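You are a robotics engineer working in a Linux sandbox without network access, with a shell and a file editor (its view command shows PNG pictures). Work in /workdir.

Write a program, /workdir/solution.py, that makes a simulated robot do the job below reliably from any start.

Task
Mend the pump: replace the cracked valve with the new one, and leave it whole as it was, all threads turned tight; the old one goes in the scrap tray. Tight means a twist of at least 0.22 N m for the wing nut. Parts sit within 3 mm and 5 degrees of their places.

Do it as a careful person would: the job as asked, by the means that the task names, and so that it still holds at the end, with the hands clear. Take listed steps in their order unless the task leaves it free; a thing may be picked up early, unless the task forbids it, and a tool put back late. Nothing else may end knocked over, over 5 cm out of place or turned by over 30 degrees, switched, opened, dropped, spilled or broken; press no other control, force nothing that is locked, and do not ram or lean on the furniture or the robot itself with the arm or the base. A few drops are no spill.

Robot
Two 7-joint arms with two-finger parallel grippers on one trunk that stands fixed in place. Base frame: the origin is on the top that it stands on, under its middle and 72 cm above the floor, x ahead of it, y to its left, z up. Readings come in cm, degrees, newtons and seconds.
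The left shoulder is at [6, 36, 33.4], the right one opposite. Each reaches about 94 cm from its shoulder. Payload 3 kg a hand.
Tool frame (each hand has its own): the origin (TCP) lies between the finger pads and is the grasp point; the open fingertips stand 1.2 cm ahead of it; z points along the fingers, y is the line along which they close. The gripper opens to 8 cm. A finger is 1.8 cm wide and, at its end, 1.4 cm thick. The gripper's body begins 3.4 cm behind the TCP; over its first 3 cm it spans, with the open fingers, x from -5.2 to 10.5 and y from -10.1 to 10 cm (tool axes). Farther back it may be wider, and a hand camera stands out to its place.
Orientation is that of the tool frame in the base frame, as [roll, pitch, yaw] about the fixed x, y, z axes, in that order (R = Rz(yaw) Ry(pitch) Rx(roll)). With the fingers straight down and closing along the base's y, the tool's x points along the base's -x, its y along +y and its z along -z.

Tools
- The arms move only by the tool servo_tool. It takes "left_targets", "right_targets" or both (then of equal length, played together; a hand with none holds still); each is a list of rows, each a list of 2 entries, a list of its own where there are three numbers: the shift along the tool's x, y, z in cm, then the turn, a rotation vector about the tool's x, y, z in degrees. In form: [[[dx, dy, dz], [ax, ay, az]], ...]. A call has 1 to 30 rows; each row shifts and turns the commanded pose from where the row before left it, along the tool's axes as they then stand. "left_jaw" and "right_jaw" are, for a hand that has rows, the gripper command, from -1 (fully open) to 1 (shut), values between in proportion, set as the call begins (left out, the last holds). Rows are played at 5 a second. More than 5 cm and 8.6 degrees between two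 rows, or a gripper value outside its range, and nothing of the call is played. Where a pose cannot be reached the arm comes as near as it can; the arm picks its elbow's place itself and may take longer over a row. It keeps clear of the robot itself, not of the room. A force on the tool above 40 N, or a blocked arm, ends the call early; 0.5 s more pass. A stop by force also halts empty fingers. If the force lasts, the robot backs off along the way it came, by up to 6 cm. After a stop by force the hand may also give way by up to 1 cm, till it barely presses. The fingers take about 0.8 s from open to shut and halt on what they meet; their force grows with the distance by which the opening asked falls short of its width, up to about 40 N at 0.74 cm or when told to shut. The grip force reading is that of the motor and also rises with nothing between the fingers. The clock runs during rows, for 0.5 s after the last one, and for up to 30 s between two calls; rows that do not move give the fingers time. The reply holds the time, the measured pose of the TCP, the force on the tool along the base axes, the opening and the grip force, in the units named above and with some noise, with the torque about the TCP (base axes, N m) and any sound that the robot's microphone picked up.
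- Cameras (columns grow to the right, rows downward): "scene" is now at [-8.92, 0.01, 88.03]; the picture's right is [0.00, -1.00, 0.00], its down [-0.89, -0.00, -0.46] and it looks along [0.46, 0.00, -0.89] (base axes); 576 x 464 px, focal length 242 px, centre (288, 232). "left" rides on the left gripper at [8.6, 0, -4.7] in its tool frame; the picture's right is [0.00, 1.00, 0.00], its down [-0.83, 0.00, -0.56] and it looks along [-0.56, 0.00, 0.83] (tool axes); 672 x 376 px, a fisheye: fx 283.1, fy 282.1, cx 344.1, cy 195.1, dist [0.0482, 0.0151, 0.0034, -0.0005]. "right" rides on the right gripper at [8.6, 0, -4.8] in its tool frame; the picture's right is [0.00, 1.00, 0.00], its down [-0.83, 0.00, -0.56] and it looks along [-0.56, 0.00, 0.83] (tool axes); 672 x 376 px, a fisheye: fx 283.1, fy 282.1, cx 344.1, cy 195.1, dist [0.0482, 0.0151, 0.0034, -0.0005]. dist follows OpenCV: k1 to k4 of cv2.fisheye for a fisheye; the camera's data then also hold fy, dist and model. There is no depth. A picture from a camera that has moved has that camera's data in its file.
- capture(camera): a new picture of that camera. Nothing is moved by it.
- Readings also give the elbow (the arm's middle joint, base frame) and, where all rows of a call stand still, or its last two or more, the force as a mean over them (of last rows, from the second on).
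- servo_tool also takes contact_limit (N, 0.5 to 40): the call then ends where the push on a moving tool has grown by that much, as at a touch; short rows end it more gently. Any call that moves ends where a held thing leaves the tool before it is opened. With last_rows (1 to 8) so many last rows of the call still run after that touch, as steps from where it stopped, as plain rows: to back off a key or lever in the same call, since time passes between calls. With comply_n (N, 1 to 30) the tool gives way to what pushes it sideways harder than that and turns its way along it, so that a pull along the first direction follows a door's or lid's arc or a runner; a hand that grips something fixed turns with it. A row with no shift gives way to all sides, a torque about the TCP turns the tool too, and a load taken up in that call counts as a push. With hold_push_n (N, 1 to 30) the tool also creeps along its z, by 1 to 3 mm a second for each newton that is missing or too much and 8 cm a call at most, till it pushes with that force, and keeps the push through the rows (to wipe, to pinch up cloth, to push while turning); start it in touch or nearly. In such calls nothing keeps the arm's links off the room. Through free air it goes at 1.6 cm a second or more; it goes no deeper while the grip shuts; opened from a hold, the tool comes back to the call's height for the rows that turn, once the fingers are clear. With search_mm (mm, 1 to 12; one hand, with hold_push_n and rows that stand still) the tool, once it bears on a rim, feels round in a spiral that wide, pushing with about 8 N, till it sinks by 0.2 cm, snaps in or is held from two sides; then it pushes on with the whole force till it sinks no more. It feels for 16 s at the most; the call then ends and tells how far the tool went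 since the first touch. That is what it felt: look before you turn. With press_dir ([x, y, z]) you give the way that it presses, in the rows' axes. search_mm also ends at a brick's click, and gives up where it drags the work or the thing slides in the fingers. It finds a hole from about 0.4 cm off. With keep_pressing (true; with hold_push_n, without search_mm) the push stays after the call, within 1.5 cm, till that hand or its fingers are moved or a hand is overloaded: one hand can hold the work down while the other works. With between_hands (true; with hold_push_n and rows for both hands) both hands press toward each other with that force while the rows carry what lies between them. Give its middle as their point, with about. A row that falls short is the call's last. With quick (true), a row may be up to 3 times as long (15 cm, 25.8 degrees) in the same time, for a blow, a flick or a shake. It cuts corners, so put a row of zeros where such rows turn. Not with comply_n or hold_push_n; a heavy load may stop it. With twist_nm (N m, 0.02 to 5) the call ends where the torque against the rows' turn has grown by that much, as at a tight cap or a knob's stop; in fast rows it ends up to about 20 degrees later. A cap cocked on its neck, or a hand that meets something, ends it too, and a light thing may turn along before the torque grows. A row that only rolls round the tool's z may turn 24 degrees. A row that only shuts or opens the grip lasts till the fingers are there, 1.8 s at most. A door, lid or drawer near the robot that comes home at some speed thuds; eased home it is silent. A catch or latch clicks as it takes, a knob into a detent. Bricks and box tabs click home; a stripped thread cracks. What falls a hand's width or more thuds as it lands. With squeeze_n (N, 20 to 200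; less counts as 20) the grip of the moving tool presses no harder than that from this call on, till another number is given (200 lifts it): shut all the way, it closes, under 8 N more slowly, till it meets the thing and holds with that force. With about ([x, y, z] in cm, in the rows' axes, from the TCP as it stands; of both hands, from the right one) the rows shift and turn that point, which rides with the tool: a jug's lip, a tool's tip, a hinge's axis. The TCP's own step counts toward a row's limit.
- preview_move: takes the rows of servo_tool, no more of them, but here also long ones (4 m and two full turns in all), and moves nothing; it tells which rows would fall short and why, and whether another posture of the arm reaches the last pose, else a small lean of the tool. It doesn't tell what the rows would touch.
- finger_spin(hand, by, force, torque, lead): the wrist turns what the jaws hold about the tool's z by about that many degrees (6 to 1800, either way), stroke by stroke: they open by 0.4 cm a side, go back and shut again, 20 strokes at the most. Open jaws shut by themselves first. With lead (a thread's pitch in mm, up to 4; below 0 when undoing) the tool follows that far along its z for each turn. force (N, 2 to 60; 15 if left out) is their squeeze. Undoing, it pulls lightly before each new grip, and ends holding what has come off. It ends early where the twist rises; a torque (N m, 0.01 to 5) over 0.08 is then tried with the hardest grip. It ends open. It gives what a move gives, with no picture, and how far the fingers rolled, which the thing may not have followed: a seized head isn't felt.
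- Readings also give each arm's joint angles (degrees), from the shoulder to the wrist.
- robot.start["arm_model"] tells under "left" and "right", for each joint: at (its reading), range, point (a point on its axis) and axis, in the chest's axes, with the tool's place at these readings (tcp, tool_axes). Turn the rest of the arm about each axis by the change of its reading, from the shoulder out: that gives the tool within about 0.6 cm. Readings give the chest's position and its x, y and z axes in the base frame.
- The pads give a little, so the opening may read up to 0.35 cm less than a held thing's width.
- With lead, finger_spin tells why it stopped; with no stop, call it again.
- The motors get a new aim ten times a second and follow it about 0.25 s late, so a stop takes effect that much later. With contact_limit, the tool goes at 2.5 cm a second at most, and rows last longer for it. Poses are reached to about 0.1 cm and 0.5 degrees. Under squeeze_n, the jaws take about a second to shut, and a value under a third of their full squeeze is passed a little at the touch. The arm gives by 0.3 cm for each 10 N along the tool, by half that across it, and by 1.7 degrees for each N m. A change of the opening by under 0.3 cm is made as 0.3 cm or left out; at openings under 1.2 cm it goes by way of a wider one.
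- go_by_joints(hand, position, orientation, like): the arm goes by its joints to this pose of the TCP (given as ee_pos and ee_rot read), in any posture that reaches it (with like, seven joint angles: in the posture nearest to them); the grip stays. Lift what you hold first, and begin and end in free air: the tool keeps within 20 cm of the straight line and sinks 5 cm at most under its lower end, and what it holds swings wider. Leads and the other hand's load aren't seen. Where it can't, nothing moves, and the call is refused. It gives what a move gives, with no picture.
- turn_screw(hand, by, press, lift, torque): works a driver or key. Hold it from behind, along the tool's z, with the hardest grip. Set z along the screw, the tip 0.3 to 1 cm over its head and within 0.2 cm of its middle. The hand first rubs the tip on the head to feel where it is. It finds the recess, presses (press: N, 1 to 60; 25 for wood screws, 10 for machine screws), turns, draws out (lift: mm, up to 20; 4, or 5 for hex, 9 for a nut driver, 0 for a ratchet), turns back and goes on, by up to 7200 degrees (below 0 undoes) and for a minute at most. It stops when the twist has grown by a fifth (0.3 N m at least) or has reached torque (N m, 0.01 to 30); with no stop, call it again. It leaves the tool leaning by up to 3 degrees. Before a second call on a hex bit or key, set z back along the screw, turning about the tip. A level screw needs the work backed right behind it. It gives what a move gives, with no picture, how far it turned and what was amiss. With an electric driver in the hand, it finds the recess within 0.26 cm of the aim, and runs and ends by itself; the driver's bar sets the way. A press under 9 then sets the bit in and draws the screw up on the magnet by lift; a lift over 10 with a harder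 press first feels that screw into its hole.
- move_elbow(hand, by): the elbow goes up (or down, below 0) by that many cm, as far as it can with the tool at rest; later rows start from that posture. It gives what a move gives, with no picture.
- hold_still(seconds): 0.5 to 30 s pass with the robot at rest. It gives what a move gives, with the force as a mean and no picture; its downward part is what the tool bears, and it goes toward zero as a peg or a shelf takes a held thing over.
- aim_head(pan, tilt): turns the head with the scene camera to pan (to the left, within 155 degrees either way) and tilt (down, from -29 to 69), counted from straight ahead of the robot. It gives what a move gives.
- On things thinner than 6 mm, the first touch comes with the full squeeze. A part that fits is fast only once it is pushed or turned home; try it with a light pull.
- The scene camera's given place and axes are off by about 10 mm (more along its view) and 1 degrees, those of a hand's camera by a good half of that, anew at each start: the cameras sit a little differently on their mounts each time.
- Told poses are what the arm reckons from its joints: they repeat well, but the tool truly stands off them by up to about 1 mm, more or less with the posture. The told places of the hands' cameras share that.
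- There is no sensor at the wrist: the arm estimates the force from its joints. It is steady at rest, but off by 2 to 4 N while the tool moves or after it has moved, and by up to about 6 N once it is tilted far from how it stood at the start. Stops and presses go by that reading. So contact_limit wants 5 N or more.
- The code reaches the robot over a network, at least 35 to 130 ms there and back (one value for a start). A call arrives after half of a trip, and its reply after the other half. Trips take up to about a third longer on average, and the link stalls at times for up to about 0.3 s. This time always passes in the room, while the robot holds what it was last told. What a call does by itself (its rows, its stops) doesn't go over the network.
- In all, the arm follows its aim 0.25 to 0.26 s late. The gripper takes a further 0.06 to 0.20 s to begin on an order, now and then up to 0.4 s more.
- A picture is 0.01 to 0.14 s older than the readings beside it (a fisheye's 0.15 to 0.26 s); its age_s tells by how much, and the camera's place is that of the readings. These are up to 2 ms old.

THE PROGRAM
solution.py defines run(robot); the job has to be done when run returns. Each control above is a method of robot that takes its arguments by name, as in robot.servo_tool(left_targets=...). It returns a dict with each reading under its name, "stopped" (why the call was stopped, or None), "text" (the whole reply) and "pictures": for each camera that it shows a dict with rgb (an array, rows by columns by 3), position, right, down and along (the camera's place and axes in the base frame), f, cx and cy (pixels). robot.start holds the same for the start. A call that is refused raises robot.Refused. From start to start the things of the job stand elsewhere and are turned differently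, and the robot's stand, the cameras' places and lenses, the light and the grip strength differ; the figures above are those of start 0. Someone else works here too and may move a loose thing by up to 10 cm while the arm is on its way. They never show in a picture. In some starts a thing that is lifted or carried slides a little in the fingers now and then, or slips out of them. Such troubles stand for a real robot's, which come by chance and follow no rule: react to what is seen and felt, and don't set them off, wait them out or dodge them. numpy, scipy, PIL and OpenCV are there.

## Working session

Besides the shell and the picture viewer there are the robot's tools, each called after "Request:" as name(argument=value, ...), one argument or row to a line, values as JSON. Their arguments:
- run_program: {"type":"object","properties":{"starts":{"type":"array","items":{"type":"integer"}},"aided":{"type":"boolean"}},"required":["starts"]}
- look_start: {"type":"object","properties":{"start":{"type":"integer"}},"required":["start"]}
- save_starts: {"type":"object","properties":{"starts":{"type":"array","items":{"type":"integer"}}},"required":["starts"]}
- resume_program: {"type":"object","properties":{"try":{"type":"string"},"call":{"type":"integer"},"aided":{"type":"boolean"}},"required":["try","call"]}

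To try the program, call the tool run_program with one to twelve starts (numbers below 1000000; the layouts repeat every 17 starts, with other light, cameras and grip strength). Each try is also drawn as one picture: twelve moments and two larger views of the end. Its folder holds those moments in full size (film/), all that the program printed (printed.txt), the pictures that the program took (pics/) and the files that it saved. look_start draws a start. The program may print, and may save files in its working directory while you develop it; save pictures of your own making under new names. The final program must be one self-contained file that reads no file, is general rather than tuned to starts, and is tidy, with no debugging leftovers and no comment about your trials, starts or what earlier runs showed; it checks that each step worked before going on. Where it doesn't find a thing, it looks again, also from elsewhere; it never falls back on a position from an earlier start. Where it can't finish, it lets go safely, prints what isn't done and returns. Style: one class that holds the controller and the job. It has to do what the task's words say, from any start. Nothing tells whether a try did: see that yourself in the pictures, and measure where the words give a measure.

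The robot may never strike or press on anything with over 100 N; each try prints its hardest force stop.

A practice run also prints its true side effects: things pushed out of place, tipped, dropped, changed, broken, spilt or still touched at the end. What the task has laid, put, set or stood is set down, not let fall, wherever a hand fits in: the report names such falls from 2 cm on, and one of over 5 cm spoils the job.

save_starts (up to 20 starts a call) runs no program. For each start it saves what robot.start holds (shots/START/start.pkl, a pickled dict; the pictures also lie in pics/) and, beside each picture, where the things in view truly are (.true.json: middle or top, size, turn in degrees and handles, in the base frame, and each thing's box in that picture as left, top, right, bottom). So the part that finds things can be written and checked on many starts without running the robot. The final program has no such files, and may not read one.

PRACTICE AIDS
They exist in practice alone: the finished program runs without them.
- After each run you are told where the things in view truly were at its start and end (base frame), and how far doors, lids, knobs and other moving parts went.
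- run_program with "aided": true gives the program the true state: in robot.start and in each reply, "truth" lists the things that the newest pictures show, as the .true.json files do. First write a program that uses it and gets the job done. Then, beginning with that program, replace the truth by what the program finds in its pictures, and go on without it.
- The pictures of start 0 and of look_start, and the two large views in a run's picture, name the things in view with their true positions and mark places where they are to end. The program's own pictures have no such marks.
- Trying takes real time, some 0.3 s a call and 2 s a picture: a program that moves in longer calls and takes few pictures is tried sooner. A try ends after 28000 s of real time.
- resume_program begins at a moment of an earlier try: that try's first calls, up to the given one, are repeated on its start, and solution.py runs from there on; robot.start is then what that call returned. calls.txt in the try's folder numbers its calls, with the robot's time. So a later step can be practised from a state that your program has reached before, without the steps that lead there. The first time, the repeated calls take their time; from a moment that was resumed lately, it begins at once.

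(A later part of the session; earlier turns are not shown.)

```bash
cd /workdir; sed -n '331,$p' src/d_job.py; cat dev/mock.py
```

```text
                        for back in (4, 8, 12) for turn in (0, -15, 15)], 0.5 * np.arange(9), 8.0)
            view = self.screened(self.look(), self.fitted, self.places['foot'])
            guesses = [self.places['foot'] @ pose(rz=turn) for turn in (-8, -4, 0, 4, 8)]
            frame, score, share = locate(model, guesses, (6, 6, 2.4), 0.6, (0, 0, 4), view, (1, 1, 1, 1, 1, 2))
            if score > 0.3 and share > 0.6:
                views.append(view)
                sights.append(frame)
                self.place_pump(pose(*frame[:2, 3], rz=bearing(frame[:3, 0])))
            if len(views) == 3:
                break
        else:
            raise RuntimeError('cannot see the pump well enough')

        def misfit(guess):
            corners, pump = block((-6, 6), (-3, 3), (2, 20)), pose(*guess[:2], rz=guess[2])
            return np.concatenate([guess[3:], *(6 * (apply(view.camera @ pose(*guess[3:]) @ inv(view.camera) @ frame, corners)
                                                    - apply(pump, corners)).ravel() for view, frame in zip(views, sights))])

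        best = least_squares(misfit, np.r_[twist(self.places['foot'])[[0, 1, 5]], np.zeros(6)], loss='soft_l1').x
        views = [view._replace(camera=view.camera @ pose(*best[3:])) for view in views]
        frame, change, share = fit(model, pose(*best[:2], rz=best[2]), views, (1, 1, 0.001, 0.01, 0.01, 2), (0.5,) * 6)
        if share < 0.6:
            raise RuntimeError('the views of the pump do not agree')
        self.mounts['right'] = self.mounts['right'] @ pose(*best[3:]) @ pose(*change)
        self.place_pump(frame)

    def survey(self):
        view = self.find_pump()
        rough = self.places['foot']
        self.park_left_arm()
        self.calibrate()
        exact = self.places['foot']
        seen, true = (unit(apply(inv(view.camera) @ frame, (0, 0, 12))) for frame in (rough, exact))
        turn = pose(0, 0, 0, *np.degrees(np.cross(seen, true)))
        self.mounts['scene'] = self.mounts['scene'] @ turn
        view = view._replace(camera=view.camera @ turn)
        for name in ('leaflet', 'new valve', 'tray'):
            frame = self.sight(name, view, (35, 35) if name == 'leaflet' else (25, -8), 40)
            if frame is None:
                self.find(name)
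            else:
                self.places[name] = frame
        spots = lattice((25, 40, 0), 1) + (35, -15, 0)
        cells, seen = in_sight(self.screened(view), spots)
        bare = seen & (cv2.blur(view.colours['table'], (5, 5))[cells] > 0.2)
        self.bare = spots[cKDTree(spots[~bare]).query(spots)[0] > 6]

    # ----------------------------------------------------------------------------------- handling

    @staticmethod
    def grips(name, pitches=None, rolls=(0,)):
        """The poses of the tool in a part's frame from which it can be taken, and what each one's lean costs."""
        part = PARTS[name]
        ways = [(yaw, pitch, roll) for yaw in part.yaws for pitch in pitches or part.pitches for roll in rolls]
        return [hand_at((0, 0, part.height), *way) for way in ways], [0.06 * np.hypot(*way[1:]) for way in ways]

    def take(self, name, goal):
        """Comes down on a part, shuts the fingers on it and makes sure that they hold it."""
        part = PARTS[name]
        self.settle(up(goal, self.tool[2, 3] - goal[2, 3]))
        self.move(up(goal, min(3.0, self.tool[2, 3] - goal[2, 3])), 2.0)
        self.move(goal, 1.0, contact_limit=12)
        self.play([self.tool], right_jaw=1)
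        if abs(self.width - part.width) > 0.5:
            self.set_jaws(part.opening)
            raise RuntimeError(f'the fingers missed the {name}')
        self.held, self.grip = name, inv(self.places.pop(name)) @ self.tool

    def let_go(self, rise):
        """Opens the fingers and draws the hand back up."""
        name, self.held = self.held, None
        self.places[name] = self.tool @ inv(self.grip)
        self.set_jaws(PARTS[name].opening)
        self.rise(rise)

    def pick(self, name, grips, costs):
        """Takes a part off the table, wherever it is by now; gives the index of the grip."""
        part, height = PARTS[name], 6.0
        for _ in range(TRIES):
            place = self.places[name]
            index = self.reach([self.descent(place @ grip, height) for grip in grips], costs, part.opening, [name])
            view = self.look()
            seen = self.sight(name, view, place[:3, 3], 1.5)
            if seen is None:
                seen = self.sight(name, view, place[:3, 3], 13)
            if seen is None:
                self.find(name)
                continue
            self.places[name] = seen
            distance, angle = apart(place, seen)
            if distance < 1.0 and angle < 10:
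                self.take(name, seen @ grips[index])
                self.rise(3.0)
                return index
        raise RuntimeError(f'the {name} is never where it was seen')

    def set_down(self, targets, costs, touching=()):
        """Sets the held part down at the best of these poses."""
        name, height = self.held, 4.0
        target = targets[self.reach([self.descent(target @ self.grip, height) for target in targets], costs, self.width, touching)]
        self.sight_load(self.look())
        self.move(up(target @ self.grip, 0.8), 1.5)
        self.play(straight(self.tool, target @ self.grip, 0.25), contact_limit=6)
        self.let_go(6.0)

    def put_aside(self):
        """Stands the held part on bare table, away from the rest."""
        name, spots = self.held, self.bare
        costs = 0.1 * np.linalg.norm(spots[:, :2] - PARTS[name].aside, axis=1)
        for other, place in self.places.items():
            wanted = 22 if name in TALL or other in TALL else 12 if other == 'tray' else 8
            costs = costs + (wanted - np.linalg.norm(spots[:, :2] - place[:2, 3], axis=1)).clip(0)
        yaw = bearing((self.tool @ inv(self.grip))[:3, 0])
        ways = [(index, turn) for index in np.argsort(costs)[:200:10] for turn in (0, -30, 30, -60)]
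        self.set_down([pose(*spots[index], rz=yaw + turn) for index, turn in ways],
                      [costs[index] + 0.01 * abs(turn) for index, turn in ways])
        seen = self.sight(name, self.look(), self.places[name][:3, 3], 1.5)
        if seen is None:
            raise RuntimeError(f'the {name} does not stand where it was put')
        self.places[name] = seen

    def scrap(self):
        """Lays the held valve in the tray, leaning the hand where the arm is cramped."""
        for _ in range(TRIES):
            tray = self.places['tray']
            leans = [inv(self.grip @ pose(*-inv(self.grip)[:3, 3])) for _ in (0,)]
            ways = [(x, y, yaw, pitch) for x, y in ((0, 0), (2, 1), (2, -1), (-2, 1), (-2, -1))
                    for yaw in range(0, 360, 15) for pitch in (0, 15, 30, 40, -15, -30)]
            offset = pose(*self.grip[:2, 3], self.grip[2, 3])
            targets = [hand_at(apply(tray, (x, y, 0.45 + 2.5 * np.sin(np.radians(abs(pitch))))), yaw, pitch) @ inv(pose(0, 0, 0, *twist(self.grip)[3:]))
                       for x, y, yaw, pitch in ways]
            costs = [0.06 * abs(pitch) + 0.2 * np.hypot(x, y) for x, y, _, pitch in ways]
            index = self.reach([self.descent(target @ self.grip, 8.0) for target in targets], costs, PARTS[self.held].opening)
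            view = self.look()
            seen = self.sight('tray', view, tray[:3, 3], 2.5)
            if seen is None:
                seen = self.sight('tray', view, tray[:3, 3], 13)
            if seen is None:
                self.find('tray')
                continue
            self.places['tray'] = seen
            distance, angle = apart(tray, seen)
            if distance < 0.7 and angle < 10:
                self.set_down([targets[index]], [0])
                return
        raise RuntimeError('the tray is never where it was seen')

    def pull_out(self, name):
        """Takes a part by its grip and draws it straight up out of the pump."""
        part, place = PARTS[name], self.places[name]
        grips, costs = self.grips(name)
        index = self.reach([self.descent(place @ grip, part.clear) for grip in grips], costs, part.opening, self.fitted)
        view = self.look()
        self.sight_pump(view)
        self.pump_grips[name] = grips[index]
        self.take(name, self.places[name] @ grips[index])
        self.fitted.remove(name)
        top = up(self.tool, part.clear)
        if self.play(straight(self.tool, up(self.tool, part.entry + 0.3), 0.4), contact_limit=8 if name in NUTS else 25):
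            self.fitted.append(name)
            self.let_go(4.0)
            raise RuntimeError(f'the {name} does not come out')
        self.move(top, 2.0)

    def insert(self):
        """Lowers the held part into its seat in the pump."""
        name = self.held
        part = PARTS[name]
        yaws = part.yaws if 'valve' in name else (0,)
        seats = [part.seat @ pose(rz=yaw) for yaw in yaws]
        if name in NUTS:
            seats = [part.seat @ pose(rz=self.nut_yaws[name] + turn) for turn in (0, -15, 15)]
        seat = seats[self.reach([self.descent(self.places['foot'] @ seat @ self.grip, part.clear) for seat in seats],
                                np.zeros(len(seats)), part.opening, self.fitted)]

        def goal(height=0.0):
            return up(self.places['foot'] @ seat @ self.grip, height)

        view = self.look()
        self.sight_load(view)
        self.sight_pump(view)
        for attempt in range(TRIES):
            self.settle(goal(self.tool[2, 3] - goal()[2, 3]))
            self.move(goal(part.entry + 1.0), 2.0)
            view = self.look()
            self.sight_load(view)
            self.sight_pump(view)
            self.settle(goal(part.entry + 0.5))
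            self.play(straight(self.tool, goal(-0.1), 0.3 if part.entry < 5 else 0.5), contact_limit=8)
            if self.tool[2, 3] - goal()[2, 3] < 0.2:
                break
            self.move(up(self.tool, goal(part.entry + 1.0)[2, 3] - self.tool[2, 3]), 1.0)
        else:
            raise RuntimeError(f'the {name} does not go into its place')
        self.let_go(part.clear if 'valve' in name else 5.0)
        view = self.look()
        self.sight_pump(view)
        seen = self.sight_fitted(name, view)
        if seen is None or abs(seen[2, 3] - part.seat[2, 3]) > 0.25:
            raise RuntimeError(f'the {name} does not sit in its place')
        self.places[name] = seen
        self.fitted.append(name)

    # --------------------------------------------------------------------------------------- nuts

    def go_to_nut(self, name):
        """Brings the shut fingers over a nut. Gives the hand's pose that would put their tips on its axis,
        level with the wings, and the nut's pose."""
        axis = (self.places['foot'] @ PARTS[name].seat)[:3, 3]
        rods = bearing(self.places['foot'][:3, 0])
        ways = [(yaw, pitch) for yaw in range(0, 360, 5) for pitch in (0, -10, -20)]
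        hands = [hand_at((*axis[:2], 21.0), rods + yaw, pitch)
                 @ pose(z=(0.7 - 0.9 * abs(np.sin(np.radians(pitch)))) / np.cos(np.radians(pitch)) - 1.2) for yaw, pitch in ways]
        routes = [[up(hand, 4), *self.orbit(hand, np.arange(0.125, 1, 0.25))] for hand in hands]
        costs = [0.08 * abs(pitch) + (wrap(yaw, 90) / 20) ** 2 for yaw, pitch in ways]
        hand = hands[self.reach(routes, costs, 3.2, self.fitted)]
        view = self.look()
        self.sight_pump(view)
        nut = self.sight_fitted(name, view)
        if nut is None:
            raise RuntimeError(f'cannot see the {name}')
        self.places[name] = nut
        self.set_jaws(0)
        return pose(*(self.places['foot'] @ PARTS[name].seat)[:2, 3] - axis[:2]) @ hand, nut

    @staticmethod
    def orbit(hand, turns):
        """The hand's poses as the shut fingertips circle a nut's hub; turn 0 lies toward the hand's yaw."""
        angles = np.linspace(0, 2 * np.pi, 361)
        rim = np.c_[np.cos(angles), np.sin(angles)]
        path = np.sign(rim.round(6)) * (0.9, 1.4) + 1.25 * rim
        run = np.r_[0, np.cumsum(np.linalg.norm(np.diff(path, axis=0), axis=1))]
        points = np.transpose([np.interp(np.mod(turns, 1), run / run[-1], side) for side in (*path.T, 0 * run)])
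        return [pose(*shift) @ hand for shift in apply(pose(rz=heading(hand)), points)]

    def dip(self, hand, nut):
        """Lowers the fingertips between the wings; gives that point of their orbit."""
        start = wrap(bearing(nut[:3, 0]) + 90 - heading(hand), 180) / 360
        spot = self.orbit(hand, [start])[0]
        self.settle(up(spot, self.tool[2, 3] - spot[2, 3]))
        self.move(spot, 1.0, contact_limit=10)
        return start

    def crank(self, hand, start, end, rows_per_turn, **options):
        turns = np.linspace(start, end, int(abs(end - start) * rows_per_turn) + 2)[1:]
        return self.play(self.orbit(hand, turns), **options)

    def unscrew(self, name):
        for _ in range(TRIES):
            hand, nut = self.go_to_nut(name)
            if nut[2, 3] > PARTS[name].seat[2, 3] - 0.15 and name in self.loosened:
                return
            start = self.dip(hand, nut)
            end = round(start + (PARTS[name].seat[2, 3] - nut[2, 3]) / 0.125 + 0.9)
            if self.crank(hand, start, start + 0.35, 40) or self.crank(hand, start + 0.35, end - 0.12, 15):
                self.rise(4.0)
                continue
            self.loosened.add(name)
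            self.rise(4.0)
        raise RuntimeError(f'the {name} does not come loose')

    def tighten(self, name):
        hand, nut = self.go_to_nut(name)
        start = self.dip(hand, nut)
        self.call('hold_still', seconds=0.5)
        free = np.r_[self.state['right_contact_force'], self.state['right_ft_torque']]
        if not self.crank(hand, start, start - 8, 20, contact_limit=10):
            raise RuntimeError(f'the {name} turns without getting tight')
        turns = np.linspace(0, 1, 400)
        at = turns[np.argmin([np.linalg.norm((spot - self.tool)[:2, 3]) for spot in self.orbit(hand, turns)])]
        for _ in range(12):
            push = np.r_[self.state['right_contact_force'], self.state['right_ft_torque']] - free
            torque = push[5] + np.cross((self.tool - nut)[:3, 3], push[:3])[2] / 100
            self.note('push', push, torque, twist(self.tool))
            if np.linalg.norm(push[:2]) > 28:
                break
            before, after = self.orbit(hand, [at, at - 0.012])
            at -= 0.012
            self.play([after @ inv(before) @ self.tool] * 3)
        self.play(straight(self.tool, pose(*unit(push[:3] * (1, 1, 0)) * 1.3) @ self.tool, 0.5))
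        self.rise(4.0)
        self.set_jaws(3.2)
        hand, nut = self.go_to_nut(name)
        if abs(nut[2, 3] - TIGHT_Z) > 0.15:
            raise RuntimeError(f'the {name} is not down on the yoke')

    # -------------------------------------------------------------------------------------- steps

    def remove(self, name):
        if name in self.fitted:
            if name in NUTS:
                self.unscrew(name)
                self.nut_yaws[name] = bearing((inv(self.places['foot']) @ self.places[name])[:3, 0])
            self.pull_out(name)
        elif not self.held:
            self.pick(name, *self.grips(name))
        if name == 'old valve':
            self.scrap()
        else:
            self.put_aside()

    def install(self, name):
        if name not in self.fitted:
            if not self.held and name == 'new valve':
                self.pick(name, *self.grips(name))
            elif not self.held:
                self.pick(name, [self.pump_grips[name]], [0])
            self.insert()
        if name in NUTS:
            self.tighten(name)

    def note(self, *what):
        pass

    def run(self):
        self.loosened, self.nut_yaws = set(), {}
        self.survey()
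        for name in ('plunger', *NUTS, 'barrel', 'old valve'):
            self.remove(name)
        for name in ('new valve', 'barrel', *NUTS, 'plunger'):
            self.install(name)
        self.rise(8.0)


def run(robot):
    PumpMender(robot).run()
"""kinematic mock: checks planning only"""
import sys,json,pickle,time,traceback
exec(''.join(open(f'/workdir/src/{n}.py').read() for n in ('a_shapes','b_vision','c_arm','d_job')))
np.set_printoptions(precision=1,suppress=True,linewidth=200)
def things(i):
    d={}
    for t in json.load(open(f'/workdir/shots/{i}/pics/000_scene.true.json'))['things']: d.setdefault(t['name'],t)
    return d
class Robot:
    class Refused(Exception): pass
    def __init__(s,i):
        s.start=pickle.load(open(f'/workdir/shots/{i}/start.pkl','rb')); s.q=np.array(s.start['right_joint angles']); s.ql=s.start['left_joint angles']; s.w=8; s.t=0; s.lim=np.array(s.start['arm_model']['right']['range']); s.next_w=0
    def out(s,stopped=None):
        T=link_frames(s.q)[8]
        return {'right_ee_pos':T[:3,3],'right_ee_rot':Rotation.from_matrix(T[:3,:3]).as_euler('xyz',degrees=True),'right_joint angles':s.q,'left_joint angles':s.ql,'right_grip_width':s.w,'stopped':stopped,'text':'','right_contact_force':[0,0,0],'right_ft_torque':[0,0,0]}
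    def servo_tool(s,right_targets,right_jaw=None,**k):
        T=link_frames(s.q)[8]; assert len(right_targets)<=30
        for a,b in right_targets:
            assert np.linalg.norm(a)<=5 and np.linalg.norm(b)<=8.6,(a,b)
            T=T@pose(*a,*b); s.q=follow(s.q[None],T[None],s.lim,4)[0][0]; s.t+=.2
        s.t+=.6
        if right_jaw is not None: s.w=max(4*(1-right_jaw),s.next_w if right_jaw==1 else 0)
        return s.out()
    def preview_move(s,**k): return {'text':'ok'}
    def hold_still(s,**k): s.t+=.5; return s.out()
    def move_elbow(s,hand,by):
        T=link_frames(s.q)[8]; q0=s.q
        s.q=level(s.q,s.lim); s.t+=2; return s.out()
    def go_by_joints(s,hand,position,orientation,like):
        if hand=='left': s.ql=like
        else: s.q=np.array(like)
        s.t+=3; return s.out()
def level(q,lim):
    T=link_frames(q)[8]
    for k in range(40):
        c=np.array([q+d*np.array([-1,0,1,0,0,0,0]) for d in(-3,0,3)]); c,ok=follow(c,np.array([T]*3),lim,5)
        j=np.argmax(np.where(ok,link_frames(c)[:,4,2,3],-9)); q=c[j]
        if j==1: break
    return q
class M(PumpMender):
    def __init__(s,i):
        super().__init__(Robot(i)); s.d=things(i); s.i=i; s.log=[]
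    def look(s,camera='right'): return None
    def survey(s):
        d=s.d; s.place_pump(pose(*d['pump plunger']['centre'][:2],0,rz=90)); s.park_left_arm()
        for yaw in (70,160,115):
            above=s.places['foot'][:3,3]
            s.reach([[hand_at(above+(0,0,34),yaw+turn)@pose(x=back)] for back in(4,8,12) for turn in(0,-15,15)],0.5*np.arange(9),8.0)
        s.places['leaflet']=pose(*d['leaflet']['centre'][:2],0,rz=d['leaflet']['yaw']+180); s.places['new valve']=pose(*d['new valve']['centre'][:2]); s.places['tray']=pose(*d['scrap']['top'][:2],0,rz=d['scrap']['yaw'])
        s.bare=lattice((10,27,0),1)+(34,-17,0)
    def sight_pump(s,v): pass
    def sight_load(s,v): pass
    def sight_fitted(s,name,v): return s.places[name]
    def sight(s,name,*a): return s.places[name]
    def take(s,name,goal):
        s.robot.next_w=PARTS[name].width; super().take(name,goal); s.robot.next_w=0
    def tighten(s,name): s.go_to_nut(name)
    def reach(s,routes,costs,opening,touching=(),**k):
        t=time.time(); import inspect; who=inspect.stack()[1].function
        i=super().reach(routes,costs,opening,touching,**k); g=routes[i][-1]
        r=s.rehearse(s.joints[None],[routes[i]],opening,touching)[0].min()
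        s.log.append(f'   {who:10s} {str(s.held):9s} {g[:3,3]} yaw {heading(g)%360:.0f} lean {twist(inv(hand_at((0,0,0),heading(g)))@g)[3:5]} room {r:.1f} q {s.joints.round()} t {s.robot.t:.0f} cpu {time.time()-t:.1f}')
        s.worst=min(getattr(s,'worst',9),r); return i
if __name__=='__main__':
    verbose='-v' in sys.argv
    for i in [int(a) for a in sys.argv[1:] if a!='-v']:
        m=M(i)
        try: m.run(); print(i,'ok',round(m.robot.t),'worst',round(m.worst,1))
        except RuntimeError as e: print(i,'FAIL',e,[f.name for f in traceback.extract_tb(e.__traceback__)][2:]); m.log=m.log if verbose else m.log[-2:]; print('\n'.join(m.log)); continue
        if verbose: print('\n'.join(m.log))
```

```bash
cd /workdir; cat dev/base.py; echo ------; cat dev/e9.py; echo -----; cat dev/lib.py; df -h /workdir | tail -1; free -m; ls runs/011_start0; head -30 runs/011_start0/calls.txt
```

```text
import numpy as np, cv2, pickle, time
from scipy.spatial.transform import Rotation as Rot
np.set_printoptions(precision=2, suppress=True, linewidth=200)

CAM_POS = np.array([8.6, 0, -4.75])
CAM_AX = np.array([[0,1,0],[-0.827,0,-0.562],[-0.562,0,0.827]]).T  # columns right, down, along in tool

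def down(yaw=0.0):
    return Rot.from_euler('z', yaw, degrees=True).as_matrix() @ np.diag([-1.,1,-1])

class Dev:
    def __init__(s, robot):
        s.r = robot; s.last = robot.start; s.n = 0
    def pose(s, h):
        return np.array(s.last[h+'_ee_pos'], float), Rot.from_euler('xyz', s.last[h+'_ee_rot'], degrees=True).as_matrix()
    def rows(s, h, p, R, step=4.5, turn=8.0, frm=None):
        p0, R0 = frm if frm else s.pose(h)
        rv = Rot.from_matrix(R0.T @ R).as_rotvec()
        n = int(max(1, np.ceil(np.linalg.norm(p-p0)/step), np.ceil(np.degrees(np.linalg.norm(rv))/turn)))
        out = []; Rc = R0
        dR = Rot.from_rotvec(rv/n).as_matrix()
        for i in range(n):
            out.append([(Rc.T @ (np.array(p)-p0)/n).tolist(), np.degrees(rv/n).tolist()])
            Rc = Rc @ dR
        return out
    def report(s, h, tag=''):
        L = s.last
        print(tag, h, 't', L['t'], 'pos', L[h+'_ee_pos'], 'rot', L[h+'_ee_rot'], 'F', L[h+'_contact_force'], 'T', L[h+'_ft_torque'], 'w', L[h+'_grip_width'], 'gf', L[h+'_finger_force'], 'q', L[h+'_joint angles'], 'stopped', L['stopped'], 'pics', list(L.get('pictures', {})))
        extra = [l for l in L['text'].split('\n') if not l.startswith(('left_', 'right_', 't:', 'chest', 'head pan'))]
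        if extra: print('     TEXT:', extra)
    def go(s, h, p, R=None, step=4.5, turn=8.0, tag='', **kw):
        if R is None: R = s.pose(h)[1]
        rows = s.rows(h, np.array(p, float), R, step, turn)
        while rows:
            s.last = s.r.servo_tool(**{h+'_targets': rows[:30]}, **kw)
            rows = rows[30:]
            if s.last['stopped']: break
        s.report(h, tag)
        return s.last
    def jaw(s, h, w, n=4, **kw):
        s.last = s.r.servo_tool(**{h+'_targets': [[[0,0,0],[0,0,0]]]*n, h+'_jaw': float(np.clip(1-w/4, -1, 1))}, **kw)
        s.report(h, 'jaw')
    def call(s, name, h, **kw):
        s.last = getattr(s.r, name)(**kw); s.report(h, name); return s.last
    def snap(s, cam, name):
        out = s.r.capture(camera=cam)
        pic = out['pictures'][cam]
        pic = dict(pic)
        if cam != 'scene': pic['tool'] = s.pose(cam)
        pic['truth'] = out.get('truth')
        pickle.dump(pic, open(f'{name}.pkl', 'wb'))
        return pic
    @staticmethod
    def camera_pose(cam, target, up=(0,0,-1)):
        """tool pose for camera at cam looking at target, picture's up toward 'up'"""
        a = np.array(target, float) - cam; a /= np.linalg.norm(a)
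        d = -np.array(up, float); d -= a*(a@d); d /= np.linalg.norm(d)
        r = np.cross(d, a)
        R = np.column_stack([r, d, a]) @ np.linalg.inv(CAM_AX)
        R = Rot.from_matrix(R).as_matrix()
        return np.array(cam) - R @ CAM_POS, R

def truth(L, names=None):
    for t in L.get('truth') or []:
        if names and not any(n in t['name'] for n in names): continue
        print('       *', t['name'], t.get('centre', t.get('top')), t['size'], t['yaw'], t.get('tilt'), t.get('foot_top_z'), {k:v for k,v in t.items() if k not in ('name','centre','top','size','yaw','tilt','foot_top_z','box')})
------
import os, sys
sys.path.insert(0,'/workdir/dev')
KIN
def tilt(yaw,a,b): return down(yaw)@Rot.from_rotvec(np.radians([a,b,0])).as_matrix()
def joints(d,h,q):
    T=frames(h,np.array(q,float))[8]; R=T[:3,:3]@(np.diag([1,-1,1.]) if h=='left' else np.eye(3))
    t=time.time()
    try: d.call('go_by_joints',h,hand=h,position=T[:3,3].tolist(),orientation=Rot.from_matrix(R).as_euler('xyz',degrees=True).tolist(),like=[float(x) for x in q])
    except d.r.Refused as e: print('REFUSED',q,e)
def prev(d,tag,*stops):
    rows=[];frm=d.pose('right')
    for p,R in stops:
        p=np.array(p,float); rows+=d.rows('right',p,R,step=12,turn=40,frm=frm); frm=(p,R)
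    t=d.r.preview_move(right_targets=rows)['text']; print('PV',tag,len(rows),t.replace('\n',' ')[:330])
def run(robot):
    d=Dev(robot); v=int(os.getcwd().split('start')[-1])//17
    q=np.array(d.last['left_joint angles'])
    if v==0:
        for q1 in(-30,-62): joints(d,'left',[q1,5,0,105,0,70,0])
        d.snap('scene','sc0')
        d.go('right',[30,0,40],down(60)); d.go('right',[20,5,40],down(120))
        for y in(100,110,120,130):
            for b in(0,-10,-20,-30):
                for a in (0,-10): prev(d,('v14',y,a,b),([3,18,36],tilt(y,a,b)),([0.3,22.4,16],tilt(y,a,b)),([0.3,22.4,2.2],tilt(y,a,b)))
    if v==1:
        d.go('right',[30,0,40],down(60)); d.go('right',[20,0,36],down(90))
        for p in([0,0,14],[0,0,10],[5,0,6],[-4,0,30],[7,0,2],[-6,0,20]): prev(d,('mast',p),([p[0],p[1],36],down(90)),(p,down(90)))
        for y in(0,20,40,140,160,180,200,220):
            for b in (0,20,-20,-35): prev(d,('v13',y,b),([12,2,30],tilt(y,0,b)),([9.6,2,2.2],tilt(y,0,b)))
        for y in(52,128,232): prev(d,('seat4',y),([12,5,30],down(y)),([12,5,7.5],down(y)))
    if v==2:
        for q1 in(-30,-70,-110): joints(d,'left',[q1,5,0,105,0,70,0])
        d.snap('scene','sc0')
        d.go('right',[30,-10,35],down(60)); d.go('right',[25,-15,30],down(150))
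        for y in(90,150,225,285): prev(d,('tray',y),([25,-15,30],down((150+y)/2)),([12,-15,25],down(y)),([6,-20,15],down(y)),([6,-20,3],down(y)))
        for y in(90,150,225): prev(d,('v0',y),([25,-15,30],down((150+y)/2)),([12,-11,20],down(y)),([12,-11,2.2],down(y)))
        joints(d,'right',[57,-10,10,150,-100,10,-79]); d.snap('scene','sc1')
        joints(d,'right',QHI); d.snap('scene','sc2')
        d.go('right',[6,-20,12],down(285),step=3); d.go('right',[6,-20,4],down(285),step=2); d.snap('scene','sc3'); d.snap('right','h')
        d.go('right',[6,-20,22],down(285),step=3)
        joints(d,'right',[60,0,0,130,0,50,-20])
    print('.'+' '*1500+'.')
-----
import pickle,json,sys,glob,time
exec(''.join(open(f'/workdir/src/{n}.py').read() for n in ('a_shapes','b_vision','c_arm')))
np.set_printoptions(precision=2,suppress=True,linewidth=200)
def L(p): return pickle.load(open(p,'rb'))
def told(p):
    T=np.eye(4); T[:3,:3]=Rotation.from_matrix(np.column_stack([p['right'],p['down'],p['along']])).as_matrix(); T[:3,3]=p['position']; return T
def grid(*spans):
    return np.stack(np.meshgrid(*spans,indexing='ij'),-1).reshape(-1,len(spans))
def mkview(p,mount=np.eye(4),clouds=(),table=None):
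    im=cv2.GaussianBlur(p['rgb'].astype(np.float32),(0,0),0.6); C=told(p)@mount
    v=View(p,C,im,None,(),shadow_mask(p,C,clouds))
    if table is None:
        cells,seen=in_sight(v,grid(np.arange(0,46,1.),np.arange(-40,20,1.),[0]))
        table=np.median(tints(im[cells][seen]),0)
    return v._replace(colours=colour_chances(im,table,25 if 'dist' in p else 7)),table
def draw(v,items,s=2,col=(255,0,255)):
    im=cv2.resize(v.lens['rgb'][:,:,::-1],None,fx=s,fy=s,interpolation=cv2.INTER_CUBIC)
    for model,T in items:
        ln=outline(model,T,v,3/s*1.5); P=apply(T,ln.points); px,_=project(v.lens,apply(inv(v.camera),P))
        for u in px[in_sight(v,P)[1]]: cv2.circle(im,tuple(np.round(((u+.5)*s-.5)*16).astype(int)),10,col,-1,cv2.LINE_AA,4)
    return im
PAL={'table':(180,200,200),'green':(0,200,0),'wood':(30,80,140),'brass':(0,230,255),'orange':(0,120,255),'rust':(0,0,200),'rubber':(120,0,120),'steel':(255,120,0),'paper':(255,255,255)}
def classes(v): return sum(v.colours[k][...,None]*np.array(c) for k,c in PAL.items() if k in v.colours).astype(np.uint8)
def montage(ims,cols,out='/tmp/a.png'):
    H=max(i.shape[0] for i in ims); W=max(i.shape[1] for i in ims); M=np.zeros((H*((len(ims)+cols-1)//cols),W*cols,3),np.uint8)
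    for k,i in enumerate(ims): M[H*(k//cols):H*(k//cols)+i.shape[0],W*(k%cols):W*(k%cols)+i.shape[1]]=i
    cv2.imwrite(out,M)
def things(i):
    d={}
    for t in json.load(open(f'/workdir/shots/{i}/pics/000_scene.true.json'))['things']: d.setdefault(t['name'],t)
    return d
PUMP=MODELS['foot']+placed(MODELS['barrel'],pose(z=5.4))+placed(MODELS['plunger'],pose(z=9.9))
def robot_clouds(st):
    out=list(MAST)
    for h,M in(('right',np.eye(4)),('left',MIRROR)):
        c=ball_centres(M@link_frames(st[h+'_joint angles'])); out+=[p+r*BALL_CORNERS for p,r,l in zip(c,BALL_RADIUS,BALL_LINK)]
    return out
def clouds(model,T): return [apply(T,p.corners) for p in model]
def spots(x0,x1,y0,y1,s): return grid(np.arange(x0,x1+.01,s),np.arange(y0,y1+.01,s),[0])
def toolT(p):
    T=np.eye(4); T[:3,:3]=p['tool'][1]; T[:3,3]=p['tool'][0]; return T
def finger_clouds(tool,w): return [apply(tool@pose(rz=a)@pose(y=w/2),q.corners) for a in(0,180) for q in MODELS['finger']]
def cube(h,s,hz=0): return grid(np.arange(-h,h+.001,s),np.arange(-h,h+.001,s),np.arange(-hz,hz+.001,s))
/dev/vda        252G  1.8G   80G   3% /
               total        used        free      shared  buff/cache   available
Mem:            3984         321        3490          13         391        3662
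Swap:              0           0           0
calls.txt
film
film.png
pics
printed.txt
sc0.pkl
solution.py
1 2.6 s go_by_joints
2 4.3 s go_by_joints
3 4.4 s capture
4 7.4 s servo_tool
5 9.6 s servo_tool
6 9.8 s preview_move
7 9.9 s preview_move
8 10.0 s preview_move
9 10.1 s preview_move
10 10.3 s preview_move
11 10.4 s preview_move
12 10.5 s preview_move
13 10.7 s preview_move
14 10.8 s preview_move
15 10.9 s preview_move
16 11.1 s preview_move
17 11.2 s preview_move
18 11.3 s preview_move
19 11.4 s preview_move
20 11.6 s preview_move
21 11.7 s preview_move
22 11.8 s preview_move
23 12.0 s preview_move
24 12.1 s preview_move
25 12.2 s preview_move
26 12.3 s preview_move
27 12.5 s preview_move
28 12.6 s preview_move
29 12.7 s preview_move
30 12.8 s preview_move
```

```bash
cd /workdir; cut -c1-260 runs/011_start0/printed.txt | head -60; cat shots/0/pics/000_scene.true.json | head -c 2500
```

```text
go_by_joints left t 2.6 pos [56.81, 65.24, 38.1] rot [-179.9, 0.0, -149.9] F [-0.8, -1.6, -0.7] T [0.1, -0.2, -0.06] w 8.0 gf 0.1 q [-25.7, 4.9, -4.5, 105.1, 0.6, 70.0, -0.2] stopped None pics []
go_by_joints left t 4.3 pos [33.44, 87.75, 38.07] rot [-179.8, -0.1, -118.0] F [0.7, 1.6, -0.3] T [-0.03, -0.01, 0.0] w 8.0 gf 0.0 q [-57.4, 4.9, -4.8, 105.1, 0.6, 70.1, -0.4] stopped None pics []
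 right t 7.4 pos [30.12, -0.03, 39.94] rot [-179.9, -0.1, -120.1] F [-1.1, -2.3, 2.0] T [0.16, -0.17, 0.22] w 8.0 gf 0.0 q [34.0, -23.8, 19.4, 131.8, 8.0, 71.1, -10.7] stopped None pics []
     TEXT: ["right joints allow a turn about the tool's z of: [160.0, -210.0]"]
 right t 9.6 pos [20.01, 5.02, 40.0] rot [-179.9, 0.1, -59.7] F [-0.9, -0.9, 0.4] T [0.05, -0.01, 0.14] w 8.0 gf 0.1 q [49.3, -23.9, 19.1, 131.9, 8.1, 70.9, -56.1] stopped None pics []
     TEXT: ["right joints allow a turn about the tool's z of: [210.0, -160.0]"]
PV ('v14', 100, 0, 0) 6 right hand would fall short: row 5, 6 (row 5: the arm would meet the robot's body; short by 1.7 cm and 0.0 degrees; no clear posture reaches the last pose from here; it does with the tool turned by [30.0, 5.0, 0.0] degrees about the bas
PV ('v14', 100, -10, 0) 6 right hand would fall short: row 4, 5, 6 (row 4: the arm would meet the other arm; short by 10.5 cm and 0.0 degrees; no clear posture reaches the last pose from here; it does with the tool turned by [29.0, 5.0, -5.0] degrees about the
PV ('v14', 100, 0, -10) 6 right hand would fall short: row 3, 4, 5, 6 (row 3: the arm would meet the robot's body; short by 4.6 cm and 0.0 degrees; no clear posture reaches the last pose from here; it does with the tool turned by [9.0, 12.0, 2.0] degrees about
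PV ('v14', 100, -10, -10) 6 right hand would fall short: row 5, 6 (row 5: the arm would meet the robot's body; short by 1.3 cm and 0.0 degrees; no clear posture reaches the last pose from here; it does with the tool turned by [15.0, 3.0, -3.0] degrees about th
PV ('v14', 100, 0, -20) 6 right hand would fall short: row 3, 4, 5, 6 (row 3: the arm would meet the robot's body; short by 5.3 cm and 0.0 degrees; another posture of the arm reaches the last pose)
PV ('v14', 100, -10, -20) 6 every row is in reach
PV ('v14', 100, 0, -30) 6 right hand would fall short: row 3, 4, 5, 6 (row 3: the arm would meet the robot's body; short by 4.2 cm and 0.0 degrees; another posture of the arm reaches the last pose)
PV ('v14', 100, -10, -30) 6 right hand would fall short: row 3, 4, 5, 6 (row 3: the arm would meet the robot's body; short by 4.0 cm and 0.0 degrees; another posture of the arm reaches the last pose)
PV ('v14', 110, 0, 0) 6 right hand would fall short: row 3, 4, 5, 6 (row 3: the arm would meet the other arm; short by 0.7 cm and 0.0 degrees; no clear posture reaches the last pose from here; it does with the tool turned by [28.0, 10.0, 0.0] degrees about the
PV ('v14', 110, -10, 0) 6 right hand would fall short: row 3, 4, 5, 6 (row 3: the arm would meet the other arm; short by 4.6 cm and 0.0 degrees; no clear posture reaches the last pose from here; it does with the tool turned by [28.0, 10.0, -5.0] degrees about 
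PV ('v14', 110, 0, -10) 6 right hand would fall short: row 3, 4, 5, 6 (row 3: the arm would meet the robot's body; short by 4.6 cm and 0.0 degrees; no clear posture reaches the last pose from here; it does with the tool turned by [14.0, 5.0, 0.0] degrees about
PV ('v14', 110, -10, -10) 6 right hand would fall short: row 4, 5, 6 (row 4: the arm would meet the other arm; short by 8.9 cm and 0.0 degrees; no clear posture reaches the last pose from here; it does with the tool turned by [14.0, 5.0, -3.0] degrees about th
PV ('v14', 110, 0, -20) 6 right hand would fall short: row 3, 4, 5, 6 (row 3: the arm would meet the robot's body; short by 4.4 cm and 0.0 degrees; another posture of the arm reaches the last pose)
PV ('v14', 110, -10, -20) 6 right hand would fall short: row 5, 6 (row 5: the arm would meet the robot's body; short by 3.7 cm and 0.0 degrees; no clear posture reaches the last pose from here; it does with the tool turned by [4.0, -13.0, -5.0] degrees about t
PV ('v14', 110, 0, -30) 6 right hand would fall short: row 3, 4, 5, 6 (row 3: the arm would meet the robot's body; short by 4.6 cm and 0.0 degrees; another posture of the arm reaches the last pose)
PV ('v14', 110, -10, -30) 6 every row is in reach
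PV ('v14', 120, 0, 0) 6 right hand would fall short: row 3, 4, 5, 6 (row 3: the arm would meet the other arm; short by 6.0 cm and 0.0 degrees; no clear posture reaches the last pose from here; it does with the tool turned by [29.0, -8.0, 0.0] degrees about the
PV ('v14', 120, -10, 0) 6 right hand would fall short: row 3, 4, 5, 6 (row 3: the arm would meet the other arm; short by 8.5 cm and 0.0 degrees; no clear posture reaches the last pose from here)
PV ('v14', 120, 0, -10) 6 right hand would fall short: row 3, 5, 6 (row 3: the arm would meet the other arm; short by 2.3 cm and 0.0 degrees; no clear posture reaches the last pose from here; it does with the tool turned by [15.0, -26.0, -5.0] degrees about th
PV ('v14', 120, -10, -10) 6 right hand would fall short: row 3, 4, 5, 6 (row 3: the arm would meet the other arm; short by 6.9 cm and 0.0 degrees; no clear posture reaches the last pose from here; it does with the tool turned by [28.0, -8.0, -7.0] degrees abou
PV ('v14', 120, 0, -20) 6 right hand would fall short: row 3, 4, 5, 6 (row 3: the arm would meet the robot's body; short by 3.5 cm and 0.0 degrees; no clear posture reaches the last pose from here; it does with the tool turned by [14.0, -3.0, -4.0] degrees abo
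PV ('v14', 120, -10, -20) 6 right hand would fall short: row 4, 5, 6 (row 4: the arm would meet the robot's body; short by 1.0 cm and 0.0 degrees; no clear posture reaches the last pose from here; it does with the tool turned by [13.0, -25.0, -10.0] degrees ab
PV ('v14', 120, 0, -30) 6 right hand would fall short: row 3, 4, 5, 6 (row 3: the arm would meet the robot's body; short by 3.9 cm and 0.0 degrees; no clear posture reaches the last pose from here; it does with the tool turned by [6.0, -11.0, -7.0] degrees abo
PV ('v14', 120, -10, -30) 6 right hand would fall short: row 4, 5, 6 (row 4: the arm would meet the robot's body; short by 0.9 cm and 0.0 degrees; no clear posture reaches the last pose from here; it does with the tool turned by [6.0, -12.0, -7.0] degrees abou
PV ('v14', 130, 0, 0) 6 right hand would fall short: row 3, 4, 5, 6 (row 3: the arm would meet the other arm; short by 7.9 cm and 0.0 degrees; no clear posture reaches the last pose from here)
PV ('v14', 130, -10, 0) 6 right hand would fall short: row 3, 4, 5, 6 (row 3: the arm would meet the other arm; short by 10.3 cm and 0.0 degrees; no clear posture reaches the last pose from here)
PV ('v14', 130, 0, -10) 6 right hand would fall short: row 3, 4, 5, 6 (row 3: the arm would meet the other arm; short by 7.0 cm and 0.0 degrees; no clear posture reaches the last pose from here)
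PV ('v14', 130, -10, -10) 6 right hand would fall short: row 3, 4, 5, 6 (row 3: the arm would meet the other arm; short by 9.6 cm and 0.0 degrees; no clear posture reaches the last pose from here)
PV ('v14', 130, 0, -20) 6 right hand would fall short: row 3, 4, 5, 6 (row 3: the arm would meet the other arm; short by 5.9 cm and 0.0 degrees; no clear posture reaches the last pose from here)
PV ('v14', 130, -10, -20) 6 right hand would fall short: row 3, 4, 5, 6 (row 3: the arm would meet the other arm; short by 8.9 cm and 0.0 degrees; no clear posture reaches the last pose from here; it does with the tool turned by [28.0, -2.0, -11.0] degrees abo
PV ('v14', 130, 0, -30) 6 right hand would fall short: row 4, 5, 6 (row 4: the arm would meet the robot's body; short by 0.4 cm and 0.0 degrees; no clear posture reaches the last pose from here; it does with the tool turned by [17.0, -20.0, -15.0] degrees abou
PV ('v14', 130, -10, -30) 6 right hand would fall short: row 3, 4, 5, 6 (row 3: the arm would meet the other arm; short by 7.9 cm and 0.0 degrees; no clear posture reaches the last pose from here; it does with the tool turned by [27.0, -1.0, -14.0] degrees abo
.                                                                                                                                                                                                                                                                   
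{"time_s": 0.0, "things": [{"name": "new valve", "centre": [11.8, -11.1, 1.1], "size": [5.0, 5.0, 2.1], "yaw": -87.0, "tilt": 0, "foot_top_z": [0.0, 2.1], "box": [316, 299, 331, 314]}, {"name": "pump barrel", "centre": [13.9, 10.0, 12.6], "size": [15.8, 12.3, 14.5], "yaw": -90.0, "tilt": 0, "foot_top_z": [5.4, 19.9], "box": [232, 269, 285, 308]}, {"name": "pump plunger", "centre": [17.0, 10.0, 17.9], "size": [7.2, 6.0, 16.1], "yaw": -90.0, "tilt": 0, "foot_top_z": [9.9, 26.0], "box": [242, 262, 269, 282]}, {"name": "wing nut", "centre": [17.0, 16.4, 20.1], "size": [3.8, 1.6, 2.4], "yaw": -90.0, "tilt": 0, "foot_top_z": [18.9, 21.3], "box": [229, 269, 242, 276]}, {"name": "wing nut", "centre": [17.0, 3.6, 20.1], "size": [3.8, 1.6, 2.4], "yaw": -90.0, "tilt": 0, "foot_top_z": [18.9, 21.3], "box": [273, 269, 287, 276]}, {"name": "scrap", "top": [21.5, -23.0, 0.4], "size": [11.4, 9.4], "yaw": -92.0}, {"name": "leaflet", "centre": [47.8, 32.5, 13.3], "size": [42.0, 19.3, 26.5], "yaw": -83.0, "tilt": 0, "foot_top_z": [0.0, 26.5], "box": [133, 159, 267, 243]}]}
```

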